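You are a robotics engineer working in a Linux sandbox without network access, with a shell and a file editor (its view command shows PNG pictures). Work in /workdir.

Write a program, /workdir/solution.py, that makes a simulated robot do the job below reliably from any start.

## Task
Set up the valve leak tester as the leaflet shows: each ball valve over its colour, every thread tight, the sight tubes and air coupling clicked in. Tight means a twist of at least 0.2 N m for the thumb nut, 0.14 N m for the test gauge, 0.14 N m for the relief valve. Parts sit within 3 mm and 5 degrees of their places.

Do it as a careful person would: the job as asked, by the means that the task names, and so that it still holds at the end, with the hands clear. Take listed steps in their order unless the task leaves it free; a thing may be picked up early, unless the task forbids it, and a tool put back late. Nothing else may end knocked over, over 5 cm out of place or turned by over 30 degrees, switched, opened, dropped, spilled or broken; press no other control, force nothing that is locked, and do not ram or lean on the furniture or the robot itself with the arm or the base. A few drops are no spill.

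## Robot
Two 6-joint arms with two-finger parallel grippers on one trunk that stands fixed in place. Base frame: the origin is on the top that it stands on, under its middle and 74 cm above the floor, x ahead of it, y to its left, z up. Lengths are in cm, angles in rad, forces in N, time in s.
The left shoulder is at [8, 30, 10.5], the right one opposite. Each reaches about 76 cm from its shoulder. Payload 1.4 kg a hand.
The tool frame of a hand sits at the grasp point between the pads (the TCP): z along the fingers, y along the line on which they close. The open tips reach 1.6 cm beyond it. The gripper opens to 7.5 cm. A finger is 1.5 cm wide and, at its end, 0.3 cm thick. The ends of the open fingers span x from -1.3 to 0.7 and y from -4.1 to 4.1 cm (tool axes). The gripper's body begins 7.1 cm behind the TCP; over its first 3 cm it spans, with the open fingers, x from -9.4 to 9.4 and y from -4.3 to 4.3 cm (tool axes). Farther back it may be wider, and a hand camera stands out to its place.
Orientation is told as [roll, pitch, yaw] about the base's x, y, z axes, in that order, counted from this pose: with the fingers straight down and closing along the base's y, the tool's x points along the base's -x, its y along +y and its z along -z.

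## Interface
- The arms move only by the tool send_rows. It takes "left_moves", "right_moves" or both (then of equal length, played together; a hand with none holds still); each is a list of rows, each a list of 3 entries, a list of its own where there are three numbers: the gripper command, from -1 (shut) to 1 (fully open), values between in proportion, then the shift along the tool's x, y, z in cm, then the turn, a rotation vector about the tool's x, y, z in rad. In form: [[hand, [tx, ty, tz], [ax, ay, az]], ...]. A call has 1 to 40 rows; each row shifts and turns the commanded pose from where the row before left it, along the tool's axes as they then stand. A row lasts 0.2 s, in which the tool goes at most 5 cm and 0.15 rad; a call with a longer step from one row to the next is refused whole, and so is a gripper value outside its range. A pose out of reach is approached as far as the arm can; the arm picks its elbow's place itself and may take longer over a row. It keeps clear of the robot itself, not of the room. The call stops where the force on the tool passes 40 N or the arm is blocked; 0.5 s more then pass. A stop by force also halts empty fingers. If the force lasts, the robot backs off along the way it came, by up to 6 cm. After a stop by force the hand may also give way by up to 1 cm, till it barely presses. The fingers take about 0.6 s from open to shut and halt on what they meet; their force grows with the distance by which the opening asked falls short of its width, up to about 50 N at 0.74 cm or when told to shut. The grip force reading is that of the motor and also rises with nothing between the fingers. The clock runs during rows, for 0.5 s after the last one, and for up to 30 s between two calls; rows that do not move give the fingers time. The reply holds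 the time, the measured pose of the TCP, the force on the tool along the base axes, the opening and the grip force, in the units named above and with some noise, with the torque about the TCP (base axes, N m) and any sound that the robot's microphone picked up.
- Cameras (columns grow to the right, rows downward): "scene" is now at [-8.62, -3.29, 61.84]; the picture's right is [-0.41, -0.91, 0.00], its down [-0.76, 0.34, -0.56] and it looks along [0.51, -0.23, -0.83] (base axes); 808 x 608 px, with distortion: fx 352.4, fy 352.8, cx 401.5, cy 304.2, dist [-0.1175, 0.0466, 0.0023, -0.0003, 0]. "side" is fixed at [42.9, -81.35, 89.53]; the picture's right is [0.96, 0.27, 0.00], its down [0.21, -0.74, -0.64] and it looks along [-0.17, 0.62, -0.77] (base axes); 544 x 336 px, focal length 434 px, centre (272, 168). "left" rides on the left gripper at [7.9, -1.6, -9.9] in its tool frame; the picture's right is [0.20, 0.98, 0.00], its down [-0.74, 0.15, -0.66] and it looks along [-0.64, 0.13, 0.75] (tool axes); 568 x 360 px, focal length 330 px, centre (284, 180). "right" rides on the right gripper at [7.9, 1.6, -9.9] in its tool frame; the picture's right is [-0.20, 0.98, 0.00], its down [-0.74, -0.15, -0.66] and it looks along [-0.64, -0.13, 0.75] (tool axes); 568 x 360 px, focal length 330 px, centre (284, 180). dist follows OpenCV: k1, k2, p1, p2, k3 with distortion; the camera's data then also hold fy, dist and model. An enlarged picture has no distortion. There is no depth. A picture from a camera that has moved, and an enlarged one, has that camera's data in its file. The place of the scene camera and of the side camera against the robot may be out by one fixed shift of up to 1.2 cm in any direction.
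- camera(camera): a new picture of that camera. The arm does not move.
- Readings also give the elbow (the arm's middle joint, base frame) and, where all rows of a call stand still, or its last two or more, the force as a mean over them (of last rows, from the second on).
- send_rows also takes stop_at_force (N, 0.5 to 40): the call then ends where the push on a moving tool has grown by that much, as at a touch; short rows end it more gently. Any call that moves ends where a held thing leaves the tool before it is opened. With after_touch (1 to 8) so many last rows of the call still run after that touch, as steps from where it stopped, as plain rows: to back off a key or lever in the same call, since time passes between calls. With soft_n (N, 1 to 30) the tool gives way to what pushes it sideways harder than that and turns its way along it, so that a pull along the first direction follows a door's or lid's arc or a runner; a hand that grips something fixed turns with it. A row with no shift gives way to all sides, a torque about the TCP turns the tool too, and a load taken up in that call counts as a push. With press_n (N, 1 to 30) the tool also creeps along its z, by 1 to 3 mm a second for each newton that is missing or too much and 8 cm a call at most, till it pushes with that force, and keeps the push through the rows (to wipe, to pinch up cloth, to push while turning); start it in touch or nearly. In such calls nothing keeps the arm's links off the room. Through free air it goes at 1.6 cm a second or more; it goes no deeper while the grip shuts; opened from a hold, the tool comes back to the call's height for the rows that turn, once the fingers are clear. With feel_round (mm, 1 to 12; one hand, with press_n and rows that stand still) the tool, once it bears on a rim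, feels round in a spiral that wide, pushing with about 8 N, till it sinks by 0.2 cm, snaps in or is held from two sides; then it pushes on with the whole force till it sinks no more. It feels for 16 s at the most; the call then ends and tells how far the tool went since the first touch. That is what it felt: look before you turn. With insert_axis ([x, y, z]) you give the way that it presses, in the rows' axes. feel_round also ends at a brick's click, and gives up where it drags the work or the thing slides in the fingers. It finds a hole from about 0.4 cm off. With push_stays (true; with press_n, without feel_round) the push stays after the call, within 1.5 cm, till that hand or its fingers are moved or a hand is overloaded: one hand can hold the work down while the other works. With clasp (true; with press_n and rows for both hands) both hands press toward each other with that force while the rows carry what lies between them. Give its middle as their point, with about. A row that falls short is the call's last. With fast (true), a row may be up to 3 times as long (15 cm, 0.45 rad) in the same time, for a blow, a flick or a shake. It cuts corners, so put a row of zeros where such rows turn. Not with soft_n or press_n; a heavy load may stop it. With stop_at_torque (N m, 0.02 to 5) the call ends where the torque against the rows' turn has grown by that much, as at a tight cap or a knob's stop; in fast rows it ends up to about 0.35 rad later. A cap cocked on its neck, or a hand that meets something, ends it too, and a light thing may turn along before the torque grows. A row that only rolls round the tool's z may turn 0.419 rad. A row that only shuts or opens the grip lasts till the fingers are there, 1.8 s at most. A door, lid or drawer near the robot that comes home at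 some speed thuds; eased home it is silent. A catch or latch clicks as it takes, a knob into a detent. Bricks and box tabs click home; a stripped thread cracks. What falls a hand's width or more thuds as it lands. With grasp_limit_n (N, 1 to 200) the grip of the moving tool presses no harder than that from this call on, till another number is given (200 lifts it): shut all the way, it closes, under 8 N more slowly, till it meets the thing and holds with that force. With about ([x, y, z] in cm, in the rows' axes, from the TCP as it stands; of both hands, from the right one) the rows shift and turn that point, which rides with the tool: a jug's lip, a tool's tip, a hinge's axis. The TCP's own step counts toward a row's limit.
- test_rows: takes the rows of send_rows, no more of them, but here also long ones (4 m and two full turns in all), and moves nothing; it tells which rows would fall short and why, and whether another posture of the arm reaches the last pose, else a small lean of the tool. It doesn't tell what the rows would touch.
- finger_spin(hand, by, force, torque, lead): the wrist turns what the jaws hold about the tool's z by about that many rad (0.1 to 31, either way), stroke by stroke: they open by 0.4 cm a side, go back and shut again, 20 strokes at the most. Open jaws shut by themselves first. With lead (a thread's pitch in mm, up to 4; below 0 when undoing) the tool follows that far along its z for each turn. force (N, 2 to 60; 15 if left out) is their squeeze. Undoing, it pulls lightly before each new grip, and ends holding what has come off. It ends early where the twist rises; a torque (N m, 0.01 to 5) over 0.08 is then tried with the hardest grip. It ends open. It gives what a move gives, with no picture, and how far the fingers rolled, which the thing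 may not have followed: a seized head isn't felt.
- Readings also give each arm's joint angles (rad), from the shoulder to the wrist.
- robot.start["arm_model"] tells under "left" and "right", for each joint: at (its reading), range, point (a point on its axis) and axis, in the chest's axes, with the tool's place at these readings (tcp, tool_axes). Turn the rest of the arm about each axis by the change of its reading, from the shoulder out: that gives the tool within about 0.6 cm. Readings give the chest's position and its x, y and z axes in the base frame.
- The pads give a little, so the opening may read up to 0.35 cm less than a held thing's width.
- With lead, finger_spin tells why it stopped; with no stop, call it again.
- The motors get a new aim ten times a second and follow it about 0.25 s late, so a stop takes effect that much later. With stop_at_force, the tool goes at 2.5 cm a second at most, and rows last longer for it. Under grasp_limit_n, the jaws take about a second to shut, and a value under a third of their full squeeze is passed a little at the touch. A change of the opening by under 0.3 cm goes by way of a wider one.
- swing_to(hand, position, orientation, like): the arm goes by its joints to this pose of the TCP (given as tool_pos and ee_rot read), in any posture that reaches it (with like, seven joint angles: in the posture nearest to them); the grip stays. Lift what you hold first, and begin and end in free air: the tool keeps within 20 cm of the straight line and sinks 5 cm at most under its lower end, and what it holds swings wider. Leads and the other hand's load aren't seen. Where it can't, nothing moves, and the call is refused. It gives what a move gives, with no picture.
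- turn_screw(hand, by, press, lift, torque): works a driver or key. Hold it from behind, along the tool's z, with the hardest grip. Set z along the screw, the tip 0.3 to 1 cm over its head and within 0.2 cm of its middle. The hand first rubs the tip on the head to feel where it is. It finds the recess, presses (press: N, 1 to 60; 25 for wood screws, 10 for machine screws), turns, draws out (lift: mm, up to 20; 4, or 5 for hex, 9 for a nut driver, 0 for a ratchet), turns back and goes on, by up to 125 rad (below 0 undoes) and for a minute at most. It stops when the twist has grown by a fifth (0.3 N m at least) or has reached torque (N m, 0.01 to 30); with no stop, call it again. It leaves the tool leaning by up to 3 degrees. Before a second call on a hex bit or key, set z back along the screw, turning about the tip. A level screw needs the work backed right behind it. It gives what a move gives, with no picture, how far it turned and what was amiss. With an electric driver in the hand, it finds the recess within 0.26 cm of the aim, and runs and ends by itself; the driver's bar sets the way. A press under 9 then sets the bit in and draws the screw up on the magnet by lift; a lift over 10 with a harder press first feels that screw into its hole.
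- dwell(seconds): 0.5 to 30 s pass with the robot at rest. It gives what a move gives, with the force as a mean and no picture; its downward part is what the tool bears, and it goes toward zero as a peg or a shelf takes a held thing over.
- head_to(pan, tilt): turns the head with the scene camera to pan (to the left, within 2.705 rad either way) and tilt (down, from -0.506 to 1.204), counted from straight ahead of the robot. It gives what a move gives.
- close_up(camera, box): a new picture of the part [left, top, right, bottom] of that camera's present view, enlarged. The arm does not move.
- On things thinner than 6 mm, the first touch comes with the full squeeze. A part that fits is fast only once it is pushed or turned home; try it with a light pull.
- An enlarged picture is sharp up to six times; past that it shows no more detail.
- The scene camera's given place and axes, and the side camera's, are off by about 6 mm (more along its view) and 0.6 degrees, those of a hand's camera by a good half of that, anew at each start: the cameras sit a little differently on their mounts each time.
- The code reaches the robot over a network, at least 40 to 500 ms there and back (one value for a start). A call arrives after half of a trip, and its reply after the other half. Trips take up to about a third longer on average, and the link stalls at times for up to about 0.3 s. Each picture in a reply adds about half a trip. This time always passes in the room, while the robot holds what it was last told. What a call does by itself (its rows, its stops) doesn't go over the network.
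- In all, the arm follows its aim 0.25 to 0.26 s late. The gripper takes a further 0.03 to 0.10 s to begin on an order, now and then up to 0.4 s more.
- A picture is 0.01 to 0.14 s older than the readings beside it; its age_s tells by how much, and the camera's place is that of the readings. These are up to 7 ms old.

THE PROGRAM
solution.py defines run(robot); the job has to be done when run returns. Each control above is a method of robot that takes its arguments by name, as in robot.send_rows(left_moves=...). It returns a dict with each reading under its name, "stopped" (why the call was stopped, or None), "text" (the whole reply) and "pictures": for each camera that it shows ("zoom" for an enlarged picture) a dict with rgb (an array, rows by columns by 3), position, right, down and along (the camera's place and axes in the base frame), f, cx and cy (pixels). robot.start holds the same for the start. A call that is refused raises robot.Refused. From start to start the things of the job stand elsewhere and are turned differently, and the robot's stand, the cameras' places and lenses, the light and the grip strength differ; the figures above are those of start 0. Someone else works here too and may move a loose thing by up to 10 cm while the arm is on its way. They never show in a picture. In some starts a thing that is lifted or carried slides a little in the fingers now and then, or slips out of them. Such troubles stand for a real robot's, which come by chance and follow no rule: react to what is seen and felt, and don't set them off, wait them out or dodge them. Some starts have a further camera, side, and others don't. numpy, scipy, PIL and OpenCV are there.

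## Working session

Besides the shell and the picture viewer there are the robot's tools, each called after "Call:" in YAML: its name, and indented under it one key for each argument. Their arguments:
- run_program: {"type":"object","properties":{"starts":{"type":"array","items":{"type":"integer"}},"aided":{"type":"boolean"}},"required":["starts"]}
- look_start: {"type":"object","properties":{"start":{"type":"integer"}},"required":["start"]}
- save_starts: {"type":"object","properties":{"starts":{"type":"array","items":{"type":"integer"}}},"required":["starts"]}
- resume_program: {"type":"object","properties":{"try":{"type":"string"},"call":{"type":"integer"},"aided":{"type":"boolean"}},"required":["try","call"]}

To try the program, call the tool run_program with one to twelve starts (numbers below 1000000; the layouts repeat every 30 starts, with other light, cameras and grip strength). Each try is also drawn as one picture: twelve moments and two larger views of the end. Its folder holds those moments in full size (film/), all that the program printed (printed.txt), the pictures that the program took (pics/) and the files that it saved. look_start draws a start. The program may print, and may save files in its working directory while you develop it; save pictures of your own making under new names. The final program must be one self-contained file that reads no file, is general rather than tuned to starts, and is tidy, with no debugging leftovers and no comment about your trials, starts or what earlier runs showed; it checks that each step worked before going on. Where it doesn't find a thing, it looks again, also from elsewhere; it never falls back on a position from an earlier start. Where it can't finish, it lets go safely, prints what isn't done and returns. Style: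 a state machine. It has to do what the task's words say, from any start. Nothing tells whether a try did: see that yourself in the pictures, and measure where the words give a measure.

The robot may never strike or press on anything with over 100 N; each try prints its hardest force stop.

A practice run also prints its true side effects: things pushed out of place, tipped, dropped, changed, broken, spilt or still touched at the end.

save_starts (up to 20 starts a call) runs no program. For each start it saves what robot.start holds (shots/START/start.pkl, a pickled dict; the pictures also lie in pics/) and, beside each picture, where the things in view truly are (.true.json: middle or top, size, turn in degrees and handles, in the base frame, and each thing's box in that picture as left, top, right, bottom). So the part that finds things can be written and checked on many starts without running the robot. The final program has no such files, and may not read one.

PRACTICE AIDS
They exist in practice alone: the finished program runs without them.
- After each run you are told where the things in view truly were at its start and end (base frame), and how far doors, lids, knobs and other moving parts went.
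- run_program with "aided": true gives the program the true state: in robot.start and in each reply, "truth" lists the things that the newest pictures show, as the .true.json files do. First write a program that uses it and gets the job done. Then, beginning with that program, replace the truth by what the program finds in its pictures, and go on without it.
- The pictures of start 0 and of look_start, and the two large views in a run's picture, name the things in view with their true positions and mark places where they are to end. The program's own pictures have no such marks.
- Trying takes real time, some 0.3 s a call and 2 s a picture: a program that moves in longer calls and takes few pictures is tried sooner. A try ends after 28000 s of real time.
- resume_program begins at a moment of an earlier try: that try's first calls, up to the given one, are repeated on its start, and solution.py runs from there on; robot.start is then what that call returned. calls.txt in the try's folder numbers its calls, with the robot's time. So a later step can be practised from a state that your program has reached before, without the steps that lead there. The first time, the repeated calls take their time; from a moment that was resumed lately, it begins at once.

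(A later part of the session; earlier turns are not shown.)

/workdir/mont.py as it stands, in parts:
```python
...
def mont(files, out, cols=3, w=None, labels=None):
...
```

```bash
cd /workdir; cat vis0.py; cat geo1.py; cat fin2.py
```

```text
from base1 import *
from scipy.spatial import ConvexHull
from scipy.optimize import least_squares
import json
def frame(p=(0,0,0),R=None):
    T=np.eye(4); T[:3,3]=p
    if R is not None: T[:3,:3]=R
    return T
def twist(v): return frame(v[:3],rot(v[3:6]))
def inv(T): return frame(-T[:3,:3].T@T[:3,3],T[:3,:3].T)
def ap(T,P): return np.asarray(P)@T[:3,:3].T+T[:3,3]
def flat(x,y,yaw=0.,z=0.): return frame([x,y,z],Rz(yaw))
class View:
    def __init__(s,pic,rgb=None):
        rgb=pic['rgb'] if rgb is None else rgb
        s.f,s.c=pic['f'],np.array([pic['cx']-.5,pic['cy']-.5])
        if 'dist' in pic:
            K=np.array([[s.f,0,s.c[0]],[0,pic['fy'],s.c[1]],[0,0,1]]); K2=K.copy(); K2[1,1]=s.f
            rgb=cv2.undistort(rgb,K,np.array(pic['dist'],float),None,K2)
        U,_,V=np.linalg.svd(np.array([pic['right'],pic['down'],pic['along']]).T)
        s.T=frame(pic['position'],U@V); s.rgb=rgb; s.h,s.w=rgb.shape[:2]
        s.img=cv2.GaussianBlur(np.sqrt(rgb.astype(np.float32)/255),(0,0),0.7)
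    def px(s,P): return P[...,:2]/np.maximum(P[...,2:],1e-3)*s.f+s.c
    def ray(s,uv): uv=np.asarray(uv,float); return np.concatenate([(uv-s.c)/s.f,np.ones(uv.shape[:-1]+(1,))],-1)
def hull(P,shrink=.03):
    e=np.unique(np.round(ConvexHull(P).equations,5),axis=0); e[:,3]+=shrink; return e
class Shape:
    def __init__(s): s.P=[];s.D=[];s.L=[];s.solids=[];s.cones=[]
    def line(s,a,b,trim=.25,step=.25):
        a,b=np.array(a,float),np.array(b,float); L=np.linalg.norm(b-a); d=(b-a)/L
        n=max(1,int(round((L-2*trim)/step))) if s.N is None else s.N.pop(0); s.L.append(n)
        t=trim+(np.arange(n)+.5)/n*(L-2*trim); s.P.append(a+t[:,None]*d); s.D.append(np.tile(d,(n,1))); return s
    N=None
    def circle(s,r,z,c=(0,0),n=32):
        a=np.arange(n)*2*np.pi/n; u=np.c_[np.cos(a),np.sin(a),0*a]
        s.P.append(u*r+[c[0],c[1],z]); s.D.append(np.c_[-u[:,1],u[:,0],0*a]); return s
    def box(s,x0,x1,y0,y1,z0,z1):
        s.solids.append(np.array([[-1,0,0,x0+.03],[1,0,0,-x1+.03],[0,-1,0,y0+.03],[0,1,0,-y1+.03],[0,0,-1,z0+.03],[0,0,1,-z1+.03]],float)); return s
    def cyl(s,r,z0,z1,c=(0,0),side=True,solid=True,n=6):
        if solid:
            a=np.arange(20)*np.pi/10; e=np.c_[np.cos(a),np.sin(a),0*a,-(r*.985-.02)-np.cos(a)*c[0]-np.sin(a)*c[1]]
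            s.solids.append(np.vstack([e,[0,0,-1,z0+.02],[0,0,1,-z1+.02]]))
        if side: s.cones.append((r,z0,z1,np.array(c,float),n))
        return s
    def loop(s,pts,z,**k):
        for a,b in zip(pts,pts[1:]+pts[:1]): s.line([*a,z],[*b,z],**k)
        return s
    def edges(s,eye):
        P,D=list(s.P),list(s.D)
        for r,z0,z1,c,n in s.cones:
            v=eye[:2]-c; d=np.linalg.norm(v); a0=np.arctan2(v[1],v[0]); da=np.arccos(min(1,r/d))
            z=z0+(np.arange(n)+1)/(n+1)*(z1-z0)
            for a in (a0-da,a0+da):
                P.append(np.c_[np.tile(c+r*np.array([np.cos(a),np.sin(a)]),(n,1)),z]); D.append(np.tile([0,0,1.],(n,1)))
        return np.vstack(P),np.vstack(D)
def hidden(P,things):
    """P in camera frame; things: (shape, T camera<-shape)"""
    out=np.zeros(len(P),bool)
    for sh,T in things:
        Ti=inv(T); eye=Ti[:3,3]; d=P@Ti[:3,:3].T
        for e in sh.solids:
            a=e[:,:3]@eye+e[:,3]; b=d@e[:,:3].T
            with np.errstate(divide='ignore',invalid='ignore'): t=-a/b
            t0=np.where(b<0,t,0).max(1); t1=np.where(b>0,t,1).min(1)
            out|=(np.maximum(t0,0)<np.minimum(t1,1))
    return out
def visible(v,sh,T,things,mask=None):
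    P,D=sh.edges(inv(T)[:3,3]); Q=ap(T,P); uv=v.px(Q)
    ok=(Q[:,2]>2)&(uv>3).all(1)&(uv<[v.w-4,v.h-4]).all(1)
    ok[ok]=~hidden(Q[ok],things)
    if mask is not None: ok[ok]=~mask[uv[ok,1].round().astype(int),uv[ok,0].round().astype(int)]
    t=v.px(ap(T,P+D*.01))-uv; t/=np.linalg.norm(t,axis=1)[:,None]+1e-9
    return ok,uv,np.c_[-t[:,1],t[:,0]]
def profiles(v,uv,n,L):
    k=np.arange(-2*L-2,2*L+3)*.5; t=np.c_[n[:,1],-n[:,0]]; acc=0
    for o in (-1,0,1):
        q=(uv[:,None]+o*t[:,None]+k[None,:,None]*n[:,None]).astype(np.float32)
        acc=acc+cv2.remap(v.img,q[...,0],q[...,1],cv2.INTER_LINEAR,borderMode=cv2.BORDER_REPLICATE)/3
    g=(acc[:,2:]-acc[:,:-2]); m=g.mean(2,keepdims=True)
    return k[1:-1],np.sqrt(m[...,0]**2+4*((g-m)**2).mean(2))
def snap(v,uv,n,sig):
    k,g=profiles(v,uv,n,int(np.ceil(2.5*sig)))
    a,b,c=g[:,:-2],g[:,1:-1],g[:,2:]; pk=(b>=a)&(b>c)
    off=k[1:-1]+.25*(a-c)/np.minimum(a-2*b+c,-1e-9)*pk
    w=pk*(b**2/(b**2+.015**2))*np.exp(-.5*(off/sig)**2); j=w.argmax(1); i=np.arange(len(uv))
    return off[i,j],w[i,j]
def draw(v,items,sc=2):
    im=cv2.resize(v.rgb[:,:,::-1],None,fx=sc,fy=sc,interpolation=cv2.INTER_CUBIC)
    for uv,col in items:
        for p in uv: cv2.circle(im,tuple(np.round(((p+.5)*sc-.5)*16).astype(int)),12,col,-1,cv2.LINE_AA,4)
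    return im
def load(run):
    out=[]
    for i,d in enumerate(pickle.load(open(f'/workdir/runs/{run}/log.pkl','rb'))):
        for k,p in d['pics'].items():
            v=View(p,cv2.imread(f'/workdir/runs/{run}/'+p['file'])[:,:,::-1].copy()); v.d=d; v.name=p['file']; v.cam=k; v.i=i; out.append(v)
    return out
def darkmask(v,thr=75,grow=4):
    g=cv2.GaussianBlur(v.rgb.max(2),(0,0),1.2)<thr
    g=cv2.morphologyEx(g.astype(np.uint8),cv2.MORPH_OPEN,np.ones((3,3)))
    n,l=cv2.connectedComponents(g); keep=[k for k in np.unique(l[-3]) if k and (l==k).sum()>3000]
    return cv2.dilate(np.isin(l,keep).astype(np.uint8),np.ones((2*grow+1,)*2))>0
def shift_search(v,uv,n,R,mask=None):
    gx=cv2.Sobel(v.img,cv2.CV_32F,1,0)/8; gy=cv2.Sobel(v.img,cv2.CV_32F,0,1)/8
    b=(np.round(np.arctan2(n[:,1],n[:,0])/np.pi*8).astype(int))%8; S=np.zeros((2*R+1,2*R+1))
    for k in range(8):
        c,s=np.cos(k*np.pi/8),np.sin(k*np.pi/8); g=np.sqrt(((gx*c+gy*s)**2).mean(2)); o=np.sqrt(((gy*c-gx*s)**2).mean(2))
        g=np.maximum(g-o,0); g=g/(g+.01)
        if mask is not None: g[mask]=0
        g=np.pad(cv2.GaussianBlur(g,(0,0),1.5),R)
        for x,y in uv[b==k].round().astype(int): S+=g[y:y+2*R+1,x:x+2*R+1]
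    y,x=np.unravel_index(S.argmax(),S.shape); return np.array([x-R,y-R]),S.max()/len(uv)
def refine(v,sh,T,mask=None,sigs=(5,4,3,2,2,1.3,1,1),R=0,prior=(1,1,1,.05,.05,.05),others=()):
    if R:
        ok,uv,n=visible(v,sh,T,[(sh,T)],mask); d,_=shift_search(v,uv[ok],n[ok],R,mask); m=uv[ok].mean(0)
        a,b=v.ray(m),v.ray(m+d); a/=np.linalg.norm(a); b/=np.linalg.norm(b); T=frame(R=rot(np.cross(a,b)))@T
    for sig in sigs:
        ok,uv,n=visible(v,sh,T,[(sh,T)]+list(others),mask); P=sh.edges(inv(T)[:3,3])[0][ok]; uv,n=uv[ok],n[ok]
        off,w=snap(v,uv,n,sig); c=P.mean(0); C=frame(c)
        J=np.array([((v.px(ap(T@C@twist(e*1e-4)@inv(C),P))-uv)*n).sum(1)/1e-4 for e in np.eye(6)]).T
        d=np.linalg.solve(J.T@(J*w[:,None])/sig**2+np.diag(1/np.array(prior)**2),J.T@(w*off)/sig**2); T=T@C@twist(d)@inv(C)
    return T,w.mean()
def bundle(obs,make,G,free,sigs=(2,1.5,1,1,.8,.8),verbose=True):
    """obs: list of [view,T,mask]"""
    G=dict(G); N=make(G).L
    for sig in sigs:
        sh=make(G,N); A=np.eye(len(free))/.5**2; b=np.zeros(len(free)); keep=[]; shs=[make({**G,k:G[k]+1e-4},N) for k in free]; tot=[]
        for o in obs:
            v,T,mask=o[:3]; eye=inv(T)[:3,3]; ok,uv,n=visible(v,sh,T,[(sh,T)],mask); P=sh.edges(eye)[0][ok]; uv,n=uv[ok],n[ok]
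            off,w=snap(v,uv,n,sig)
            J=np.array([((v.px(ap(T@twist(e*1e-4),P))-uv)*n).sum(1)/1e-4 for e in np.eye(6)]).T
            Jg=np.array([((v.px(ap(T,s2.edges(eye)[0][ok]))-uv)*n).sum(1)/1e-4 for s2 in shs]).T
            pr=o[3] if len(o)>3 else [1,1,1,.05,.05,.05]
            H=np.linalg.inv(J.T@(J*w[:,None])+np.diag(1/np.array(pr)**2)); B=J.T@(Jg*w[:,None]); g=J.T@(w*off)
            A+=Jg.T@(Jg*w[:,None])-B.T@H@B; b+=Jg.T@(w*off)-B.T@H@g; keep.append((H,B,g)); tot.append((w.mean(),np.sqrt((w*off**2).sum()/w.sum())))
        d=np.linalg.solve(A,b)
        for k,x in zip(free,d): G[k]+=x
        for o,(H,B,g) in zip(obs,keep): o[1]=o[1]@twist(H@(g-B@d))
        if verbose: print(sig,np.round(np.mean(tot,0),3))
    sd=np.sqrt(np.diag(np.linalg.inv(A)))
    if verbose: print({k:f'{G[k]:.3f}±{s:.3f}' for k,s in zip(free,sd)})
    return G
from vis0 import *; from mont import mont
G=dict(h=3.0,hb=.5,L=15.4,W=2.8,L2=10.85,W2=8.8,px0=-7.77,px1=1.06,px2=8.47,py=6.45,rh=.68,rp=.58,st=13.9,rs=.4,zs=5.6,bL=15.7,bW0=3.0,bW1=9.1,sx=13.6,sy=6.65)
def manifold(g,N=None):
    s=Shape(); s.N=None if N is None else list(N); h=g['h'];L=g['L'];W=g['W'];L2=g['L2'];W2=g['W2']
    s.loop([(-L,-W),(L,-W),(L,W),(L2,W),(L2,W2),(-L2,W2),(-L2,W),(-L,W)],h,trim=.4,step=.4)
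    s.loop([(-g['bL'],-g['bW0']),(g['bL'],-g['bW0']),(g['bL'],g['bW1']),(-g['bL'],g['bW1'])],g['hb'],trim=.4,step=.6)
    for i in range(6): s.circle(g['rh'],h,(3.6*(i-2.5),0),n=20)
    for i in range(3): s.circle(g['rp'],h,(g[f'px{i}'],g['py']),n=20)
    for k in (-1,1):
        s.cyl(g['rs'],h,g['zs'],(k*g['st'],0)); s.circle(g['rs'],h,(k*g['st'],0),n=12); s.circle(.4,g['hb']+.3,(k*g['sx'],g['sy']),n=12)
    s.box(-L,L,-W,W,0,h).box(-L2,L2,0,W2,0,h)
    return s
if __name__=='__main__':
    V=[v for v in load('005_start1')]
    v=V[-4]; print(v.name)
    def hit(v,uv,z):
        d=v.T[:3,:3]@v.ray(uv); p=v.T[:3,3]; return p+d*(z-p[2])/d[2]
    v=[v for v in V if 'x059' in v.name][0]
    img=np.array([(427,367),(620,427),(800,480),(965,532),(1262,622),(747,688),(125,285),(1440,682),(12,90),(1580,615)])/3.-.33
    obj=np.array([(9,0,3),(5.4,0,3),(1.8,0,3),(-1.8,0,3),(-9,0,3),(1.06,6.45,3),(13.9,0,3),(-13.9,0,3),(15.4,-2.8,3),(-15.4,-2.8,3)])
    K=np.array([[v.f,0,v.c[0]],[0,v.f,v.c[1]],[0,0,1]])
    _,r,t=cv2.solvePnP(obj,img,K,None,flags=cv2.SOLVEPNP_IPPE); T=frame(t.ravel(),rot(r.ravel())); M=v.T@T
    print(np.round(M,3),np.round(v.px(ap(T,obj))-img,1))
    pickle.dump(M,open('tmp/M.pkl','wb'))
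    sh=manifold(G); ims=[]
    for v in V[:16]:
        T=inv(v.T)@M; ok,uv,n=visible(v,sh,T,[(sh,T)]); ims.append(draw(v,[(uv[ok],(0,0,255))],1))
    mont(ims,'tmp/a.png',4,500)
from vis0 import *; from mont import mont; import truth
G=dict(x0=.3,x2=.35,z0=1.75,t0=.2,t1=.77,z1=-.9,t2=2.45,z2=-5.15,z3=-5.9,f0=-.9,f1=-2.0,fz1=.5,f2=-4.3,fz2=-3.,yi=.43,y1=.05,y2=.25,tf=.2)
def fingers(g,o,N=None):
    s=Shape(); s.N=None if N is None else list(N)
    for k in (-1,1):
        P=lambda x,y,z:np.array([x,k*(o/2+y),z]); xn=lambda z:g['x0']+(g['x2']-g['x0'])*(g['z0']-z)/7
        A=[P(xn(g['z0']),g['t0'],g['z0']),P(xn(g['z1']),g['t1'],g['z1']),P(xn(g['z2']),g['t2'],g['z2']),P(xn(g['z3']),g['t2'],g['z3'])]
        B=[P(g['x0'],0,g['z0']),P(g['f0'],0,g['z0']),P(g['f1'],g['y1'],g['fz1']),P(g['f2'],g['y2'],g['fz2'])]
        I=P(g['x2'],g['yi'],g['z3'])
        for a,b in [(A[0],A[1]),(A[1],A[2]),(B[0],B[1]),(B[1],B[2]),(B[2],B[3])]: s.line(a,b,.15,.12)
        s.line(A[0],B[0],.07,.05)
        s.line(B[0],I,.3,.25)
        C=[P(g['f0'],g['tf'],g['z0']),P(g['f1'],.4,g['fz1']),P(g['f2'],1.,g['fz2'])]
        I1=B[0]+(I-B[0])*(g['z0']-g['z1'])/(g['z0']-g['z3'])
        s.solids.append(hull([A[0],A[1],I1,B[0],B[1],B[2],C[0],C[1]],.04)); s.solids.append(hull([A[1],I1,A[2],A[3],I,B[2],B[3],C[1],C[2]],.04))
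    return s
def nominal(h):
    k=1 if h=='left' else -1
    R=np.array([[.2043*k,-.7385,-.6426],[.9789,.1539*k,.1344*k],[0,-.6565,.7543]]); U,_,V=np.linalg.svd(R)
    return frame([7.9,-1.61*k,-9.87],U@V)
if __name__=='__main__':
    runs=[]
    for r in ['006_start2','006_start3','006_start6','006_start7']:
        V=[v for v in load(r) if v.cam in('left','right')]; h=V[0].cam; L=pickle.load(open(f'runs/{r}/log.pkl','rb'))
        print(np.round(np.mean([inv(frame(*v.d['meas']))@v.T for v in V],0),4)[:3].tolist())
        for v in V: v.o=[d[h+'_opening'] for d in L[:v.i] if h+'_opening' in d][-1]
        V=[v for v in V if v.o>.5]
        runs.append([V,nominal(h),np.zeros(6)])
    N=fingers(G,5).L; free=[k for k in G if k not in('tf','z3','fz1','fz2')]; G0=dict(G)
    for it,sig in enumerate([8,8,6,5,4,3,3,2,2,2,1.5,1.5,1,1,1,1,1]):
        n_g=len(free); A=np.zeros((n_g+24,)*2); b=np.zeros(n_g+24); st=[]
        sg=.01 if it<5 else .5
        A[:n_g,:n_g]+=np.eye(n_g)/sg**2; b[:n_g]-=np.array([G[k]-G0[k] for k in free])/sg**2
        for j,(V,X,x) in enumerate(runs):
            sl=slice(n_g+6*j,n_g+6*j+6); pr=1/np.array([.25]*3+[.004]*3)**2; A[sl,sl]+=np.diag(pr); b[sl]-=pr*x
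            Tf=lambda x:inv(frame(X[:3,3]+x[:3],rot(x[3:])@X[:3,:3]))
            for v in V:
                sh=fingers(G,v.o,N); T=Tf(x); ok,uv,n=visible(v,sh,T,[(sh,T)]); uv,n=uv[ok],n[ok]; P=np.vstack(sh.P)[ok]
                off,w=snap(v,uv,n,sig); J=np.zeros((len(P),len(b)))
                for i,k in enumerate(free): J[:,i]=((v.px(ap(T,np.vstack(fingers({**G,k:G[k]+1e-4},v.o,N).P)[ok]))-uv)*n).sum(1)/1e-4
                for i,e in enumerate(np.eye(6)): J[:,n_g+6*j+i]=((v.px(ap(Tf(x+e*1e-4),P))-uv)*n).sum(1)/1e-4
                A+=J.T@(J*w[:,None])/4/sig**2; b+=J.T@(w*off)/4/sig**2; st.append((w.mean(),np.sqrt((w*off**2).sum()/w.sum())))
        d=np.linalg.solve(A,b)
        for i,k in enumerate(free): G[k]+=d[i]
        for j,r in enumerate(runs): r[2]=r[2]+d[n_g+6*j:n_g+6*j+6]
    print(np.mean(st,0),{k:round(float(G[k]),3) for k in G}); print([np.round(r[2],3) for r in runs]); pickle.dump(G,open('tmp/finG.pkl','wb'))
    ims=[]
    for V,X,x in runs[1:3]:
        for v in (V[3],V[5],V[6]):
            T=inv(frame(X[:3,3]+x[:3],rot(x[3:])@X[:3,:3])); sh=fingers(G,v.o,N); ok,uv,n=visible(v,sh,T,[(sh,T)]); ims.append(draw(v,[(uv[ok],(0,0,255))],2)[150:650,200:900])
    mont(ims,'tmp/a.png',3,660)
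```

```bash
cd /workdir; cat truth.py; cat mont.py; sed -n 96,130p solution.py; ls runs/006_start2 | head -60; cat geo2.py; ls tmp; ls start0/pics
```

```text
import json,glob,pickle,numpy as np
def things(s):
    o={}
    for f in glob.glob(f'/workdir/shots/{s}/pics/*.true.json'):
        for t in json.load(open(f))['things']:
            o[(t['name'],tuple(t['centre']))]=t
    return list(o.values())
def start(s): return pickle.load(open(f'/workdir/shots/{s}/start.pkl','rb'))
if __name__=='__main__':
  names={}
  for s in range(30):
    T=things(s); st=start(s)
    d={}
    for t in T:
        d.setdefault(t['name'],[]).append(t); names[t['name']]=t
    line=f"{s:2d} {'S' if 'side' in st['pictures'] else '-'} "
    for n in ['ball valve','clamp plate','thumb nut','sight tube','test gauge']:
        if n in d:
            c=np.mean([t['centre'] for t in d[n]],0)
            if n=='thumb nut': line+=' nut '+' '.join(f"({t['centre'][0]:.0f},{t['centre'][1]:.0f})" for t in d[n])
            else: line+=f" {n[:5]}{len(d[n])} ({c[0]:.0f},{c[1]:.0f},{d[n][0]['yaw']:.0f})"
    p=st['pictures']['scene']
    print(line, '| cam',p['position'],p['rgb'].shape[:2],round(p['f']), st['head pan, tilt'], 'L',np.round(st['left_tool_pos']),'R',np.round(st['right_tool_pos']), st['chest position'])
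  for n,t in names.items(): print(t)
import cv2, numpy as np, sys
def mont(files, out, cols=3, w=None, labels=None):
    ims=[cv2.imread(f) if isinstance(f,str) else f for f in files]
    if w: ims=[cv2.resize(i,(w,int(i.shape[0]*w/i.shape[1])),interpolation=cv2.INTER_AREA if w<i.shape[1] else cv2.INTER_CUBIC) for i in ims]
    H=max(i.shape[0] for i in ims); W=max(i.shape[1] for i in ims)
    rows=(len(ims)+cols-1)//cols
    o=np.zeros((rows*H,cols*W,3),np.uint8)
    for k,i in enumerate(ims):
        i=i.copy()
        if i.ndim==2: i=cv2.cvtColor(i,cv2.COLOR_GRAY2BGR)
        l=labels[k] if labels else (files[k][-22:] if isinstance(files[k],str) else str(k))
        cv2.putText(i,str(l),(3,14),0,0.45,(0,255,255),1)
        o[k//cols*H:k//cols*H+i.shape[0],k%cols*W:k%cols*W+i.shape[1]]=i
    cv2.imwrite(out,o)
if __name__=='__main__':
    mont(sys.argv[4:],sys.argv[1],int(sys.argv[2]),int(sys.argv[3]))
        return s.rec(s.r.close_up(camera=c or s.h,box=box),tag)
def run(robot):
    T=robot.start['truth']
    get=lambda n:[np.array(t['centre']) for t in T if t['name']==n]
    h='left' if get('clamp plate')[0][1]>15 else 'right'
    x=X(robot,h); K=x.K
    def at(p,yaw=0,tilt=0,tag='go'):
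        p=np.array(p,float); x.goj(p,K.pose(p,yaw,tilt),tag,hold=0)
    def look(t,back,z,yaw=0,tilt=0,size=9,c=None):
        t=np.array(t,float); R=K.pose(t,yaw,0); p=t+R[:,0]*back; p[2]=z
        while K.margin(p,K.pose(p,yaw,tilt))<.03: tilt+=.05
        at(p,yaw,tilt); r=x.cam(); zoomat(r['pictures'][h],t,size,h)
    def zoomat(pic,t,size,c):
        d=t-pic['position']; zz=d@pic['along']; u=pic['cx']+pic['f']*(d@pic['right'])/zz; v=pic['cy']+pic['f']*(d@pic['down'])/zz; s=size*pic['f']/zz/2
        H,W=pic['rgb'].shape[:2]
        x.zoom([int(max(0,u-s)),int(max(0,v-s)),int(min(W,u+s)),int(min(H,v+s))],c=c)
    vs=np.mean(get('ball valve'),0); ts=np.mean(get('sight tube'),0); g=get('test gauge')[0]; pl=get('clamp plate')[0]
    u=(pl-K.base)*[1,1,0]; u/=np.linalg.norm(u)
    at(K.base*[1,1,0]+u*19+[0,0,13]); x.cam()
    look(vs,2,10); r=x.cam(c='scene')
    sc=r['pictures']['scene']
    zoomat(sc,pl-u*12,34,'scene')
    look(get('thumb nut')[0],0,7,size=5)
    at(K.base*[1,1,0]+u*22+[0,0,14])
    look(ts,3,13,size=12)
    for o in (.33,-.28,-.68,-1):
        x.grip(o,2); x.cam()
    x.zoom([220,90,340,200])
    x.grip(1,2)
    look(g,1,10,size=12)
    zoomat(sc,x.meas()[0]+[0,0,5],22,'scene')
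calls.txt
film
film.png
log.pkl
pics
printed.txt
solution.py
x001_cam_left.png
x003_cam_left.png
x004_zoom_zoom.png
x005_cam_scene.png
x006_zoom_zoom.png
x008_cam_left.png
x009_zoom_zoom.png
x012_cam_left.png
x013_zoom_zoom.png
x015_cam_left.png
x017_cam_left.png
x019_cam_left.png
x021_cam_left.png
x022_zoom_zoom.png
x025_cam_left.png
x026_zoom_zoom.png
x027_zoom_zoom.png
from geo1 import *
V=[v for v in load('005_start1') if v.cam=='left']; M=pickle.load(open('tmp/M.pkl','rb'))
G.update(L=15.5,W=2.9,zs=6.2)
sh=manifold(G); obs=[]
for v in V:
    T=inv(v.T)@M; m=darkmask(v); ok,uv,n=visible(v,sh,T,[(sh,T)],m)
    if ok.sum()<100: continue
    T,q=refine(v,sh,T,m,R=30); print(v.name,ok.sum(),round(q,2)); obs.append([v,T,m])
for it in range(2):
    G=bundle(obs,manifold,G,[k for k in G if k not in('h','zs')]); sh=manifold(G)
    for o in obs: o[1],q=refine(o[0],sh,o[1],o[2],R=10); print(round(q,2),end=' ')
pickle.dump((G,[(o[0].name,o[1],o[0].T,o[0].d['q']) for o in obs]),open('tmp/obs1.pkl','wb'))
ims=[]
for v,T,m in obs:
    ok,uv,n=visible(v,sh,T,[(sh,T)],m); ims.append(draw(v,[(uv[ok],(0,0,255))],2))
mont(ims,'tmp/a.png',5,400); mont([ims[0],ims[4],ims[6],ims[-2]],'tmp/b.png',2,1000)
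M.pkl
a.png
b.png
cal1.pkl
finG.pkl
obs1.pkl
000_left.json
000_left.png
000_right.json
000_right.png
000_scene.json
000_scene.png
000_side.json
000_side.png
```

View /workdir/start0/pics/000_scene.png

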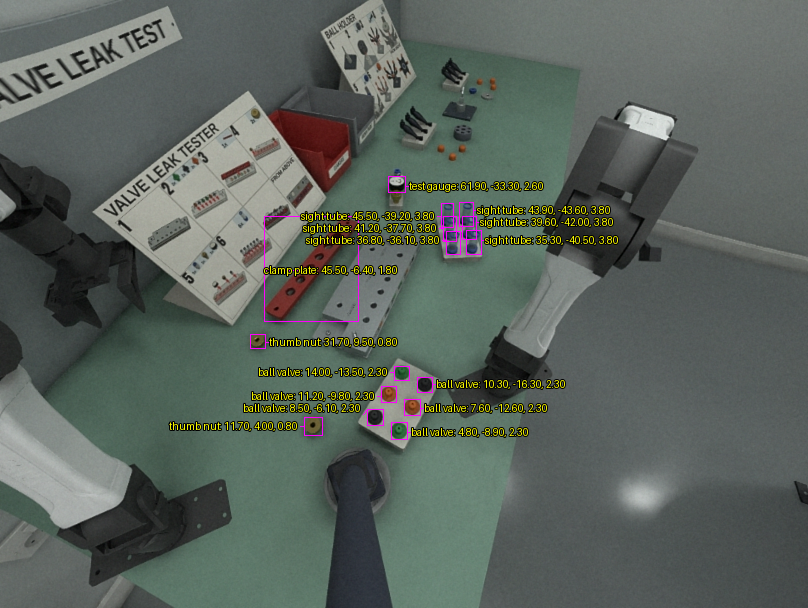

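```bash
cd /workdir; python3 mont.py tmp/a.png 3 660 runs/006_start2/x004_zoom_zoom.png runs/006_start2/x009_zoom_zoom.png runs/006_start2/x013_zoom_zoom.png runs/006_start2/x026_zoom_zoom.png runs/006_start2/x006_zoom_zoom.png runs/006_start2/x027_zoom_zoom.png; ls runs/003_start0; python3 -c "
import cv2,glob
for f in sorted(glob.glob('runs/006_start2/x*zoom*')): print(f,cv2.imread(f).shape)"
```

```text
calls.txt
film
film.png
pics
printed.txt
s0_zoom.png
s1_zoom.png
s2_zoom.png
solution.py
z0_zoom.png
z10_zoom.png
z1_zoom.png
z2_zoom.png
z3_zoom.png
z4_zoom.png
z5_zoom.png
z6_zoom.png
z7_zoom.png
z8_zoom.png
z9_zoom.png
runs/006_start2/x004_zoom_zoom.png (360, 568, 3)
runs/006_start2/x006_zoom_zoom.png (609, 808, 3)
runs/006_start2/x009_zoom_zoom.png (360, 568, 3)
runs/006_start2/x013_zoom_zoom.png (360, 568, 3)
runs/006_start2/x022_zoom_zoom.png (360, 568, 3)
runs/006_start2/x026_zoom_zoom.png (360, 568, 3)
runs/006_start2/x027_zoom_zoom.png (609, 808, 3)
```

View /workdir/tmp/a.png

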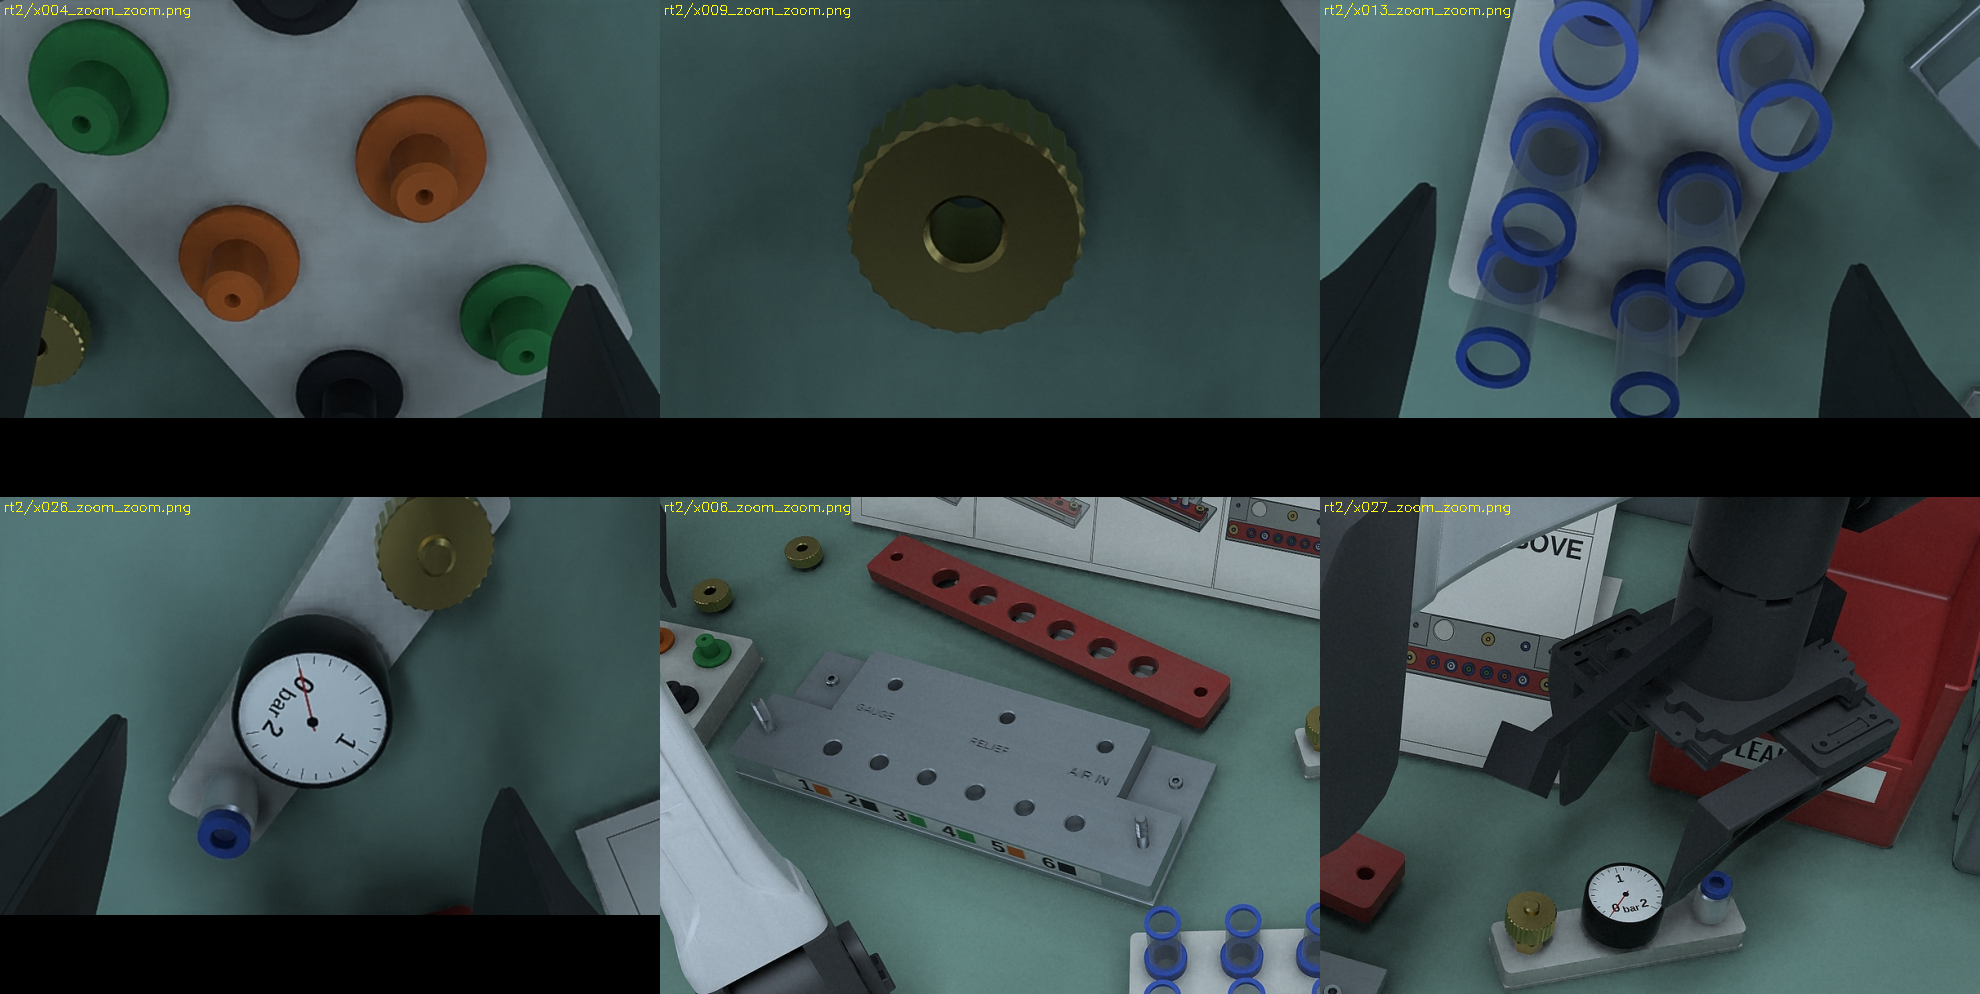

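```bash
cd /workdir; python3 mont.py tmp/a.png 4 500 runs/003_start0/z*_zoom.png
```

```text
(no output)
```

View /workdir/tmp/a.png

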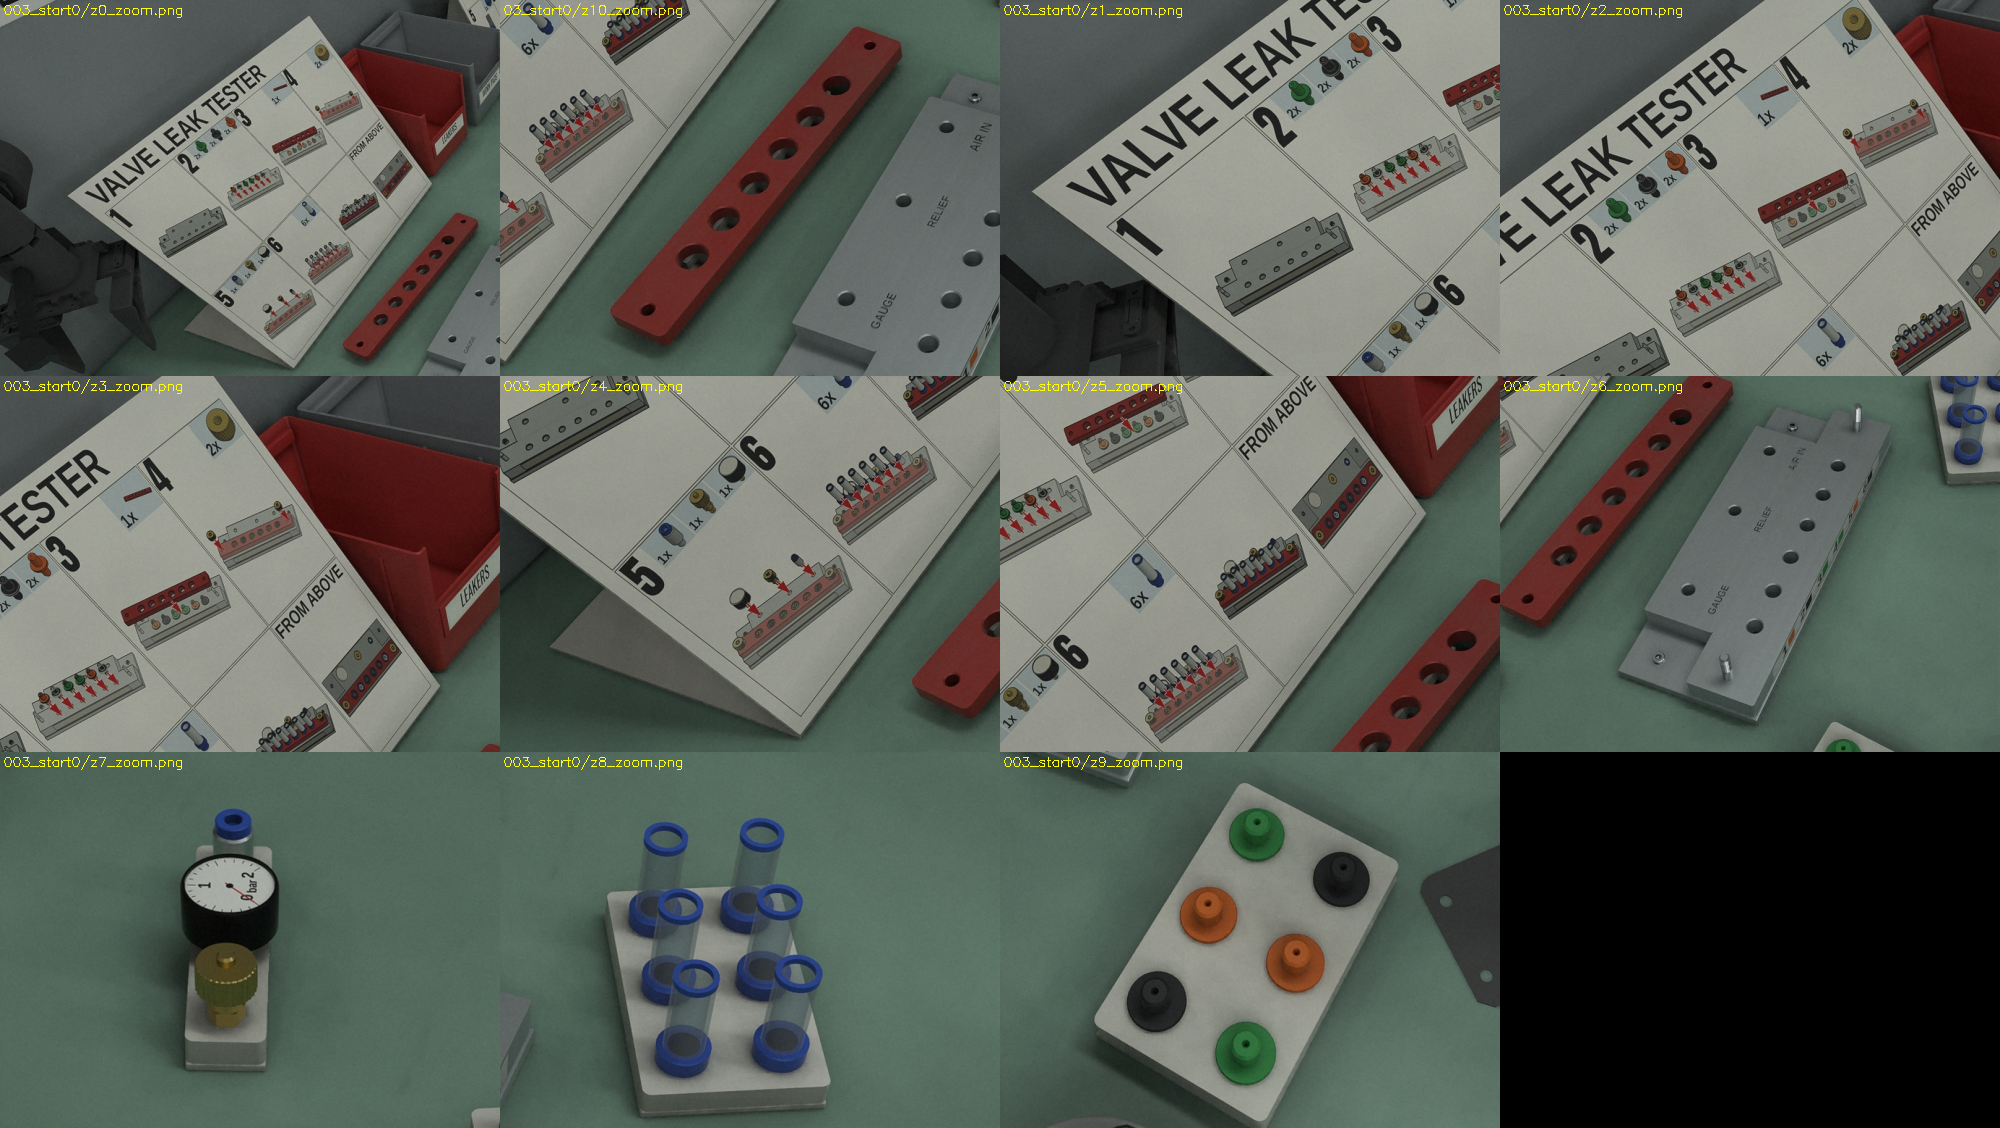

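```bash
cd /workdir; cat cal2.py cal1.py; python3 - <<'E'
from mont import mont
import cv2
mont([f'shots/{s}/pics/000_scene.png' for s in range(30)],'tmp/a.png',6,330,labels=list(range(30)))
E
ls shots/3/pics
```

```text
from vis0 import *
import sys
data=pickle.load(open('tmp/cal1.pkl','rb')); K=Kin('left')
def v6(T): return np.r_[T[:3,3],logr(T[:3,:3])]
def grav(q):
    p,R,P,A=K.chain(q); ms=[(1.3,(P[1]+P[2])/2,2),(1.0,(P[2]+P[3])/2,3),(.45,P[3],4),(.4,P[4],5),(.7,p+R@[-3,0,-9],6)]
    return np.array([sum(np.cross(c-P[j],[0,0,-9.8*m])@A[j] for m,c,k in ms if k>j)/100 for j in range(6)])
feats={'off':lambda q,qe:np.ones(6),'grav':lambda q,qe:grav(q)/5,'qe':lambda q,qe:qe/.01,'lin':lambda q,qe:q-[0,0,1.8,1.3,1.57,0]}
def run(names,mount=True,show=False):
    F=[np.array([feats[n](q,qe) for n in names]) for q,T,qe in data]
    def res(x,full=False):
        M=flat(26.2+x[0],34.3+x[1],-np.pi/2+x[2],x[3]); X=twist(x[4:10]); W=x[10:].reshape(-1,6); r=[]
        for (q,T,qe),f in zip(data,F):
            r.append(v6(inv(frame(*K.fk(q+(W*f).sum(0)))@X)@M@T))
        r=np.array(r)
        if full: return r
        return np.r_[(r/[.05,.05,.05,.003,.003,.003]).ravel(),x[4:7]/.3,x[7:10]/(.006 if mount else .1),x[10:]/.03]
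    s=least_squares(res,np.zeros(10+6*len(names)),loss='soft_l1'); r=res(s.x,True)
    print(names,'rms',np.round(np.sqrt((r**2).mean(0))*[10,10,10,57,57,57],2),'med',np.round(np.median(abs(r),0)*[10,10,10,57,57,57],2)); print('   M',np.round(s.x[:4],3),'X',np.round(s.x[4:10],3),np.round(s.x[10:].reshape(-1,6)*1000).tolist())
    if show: print(np.round(r*[10,10,10,57,57,57],1))
run(['off']); run(['off'],False); run(['off','grav']); run(['off','qe']); run(['off','lin']); run(['off','grav','qe'],show=True); run(['off','grav','qe','lin'])
from vis0 import *
G,obs=pickle.load(open('tmp/obs1.pkl','rb')); M0=pickle.load(open('tmp/M.pkl','rb'))
K=Kin('left')
L=pickle.load(open('runs/005_start1/log.pkl','rb'))
Xs=[inv(frame(*K.fk(q)))@Tr for n,T,Tr,q in obs]
X0=frame(np.mean([x[:3,3] for x in Xs],0),Rot.from_matrix([x[:3,:3] for x in Xs]).mean().as_matrix()); print(np.round(X0,4))
def v6(T): return np.r_[T[:3,3],logr(T[:3,:3])]
M=flat(26.2,34.3,-np.pi/2)
data=[]
for n,T,Tr,q in obs:
    tool=Tr@inv(X0); q=K.ik(tool[:3,3],tool[:3,:3]); true=M@inv(T)@inv(X0)
    qt=K.ik(true[:3,3],true[:3,:3])
    d=L[int(n[1:4])]; qe=q-K.ik(*d['cmd'])
    data.append((q,inv(T)@inv(X0),qe))
    print(n[:4],np.round(q,2),'dp',np.round(true[:3,3]-tool[:3,3],2),'dr(world)',np.round(np.degrees(logr(true[:3,:3]@tool[:3,:3].T)),1),'dr(tool)',np.round(np.degrees(logr(tool[:3,:3].T@true[:3,:3])),1),'dq',np.round((qt-q)*1000).astype(int),np.round(qe*1000).astype(int))
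pickle.dump(data,open('tmp/cal1.pkl','wb'))
000_left.json
000_left.png
000_left.true.json
000_right.json
000_right.png
000_right.true.json
000_scene.json
000_scene.png
000_scene.true.json
000_side.json
000_side.png
000_side.true.json
```

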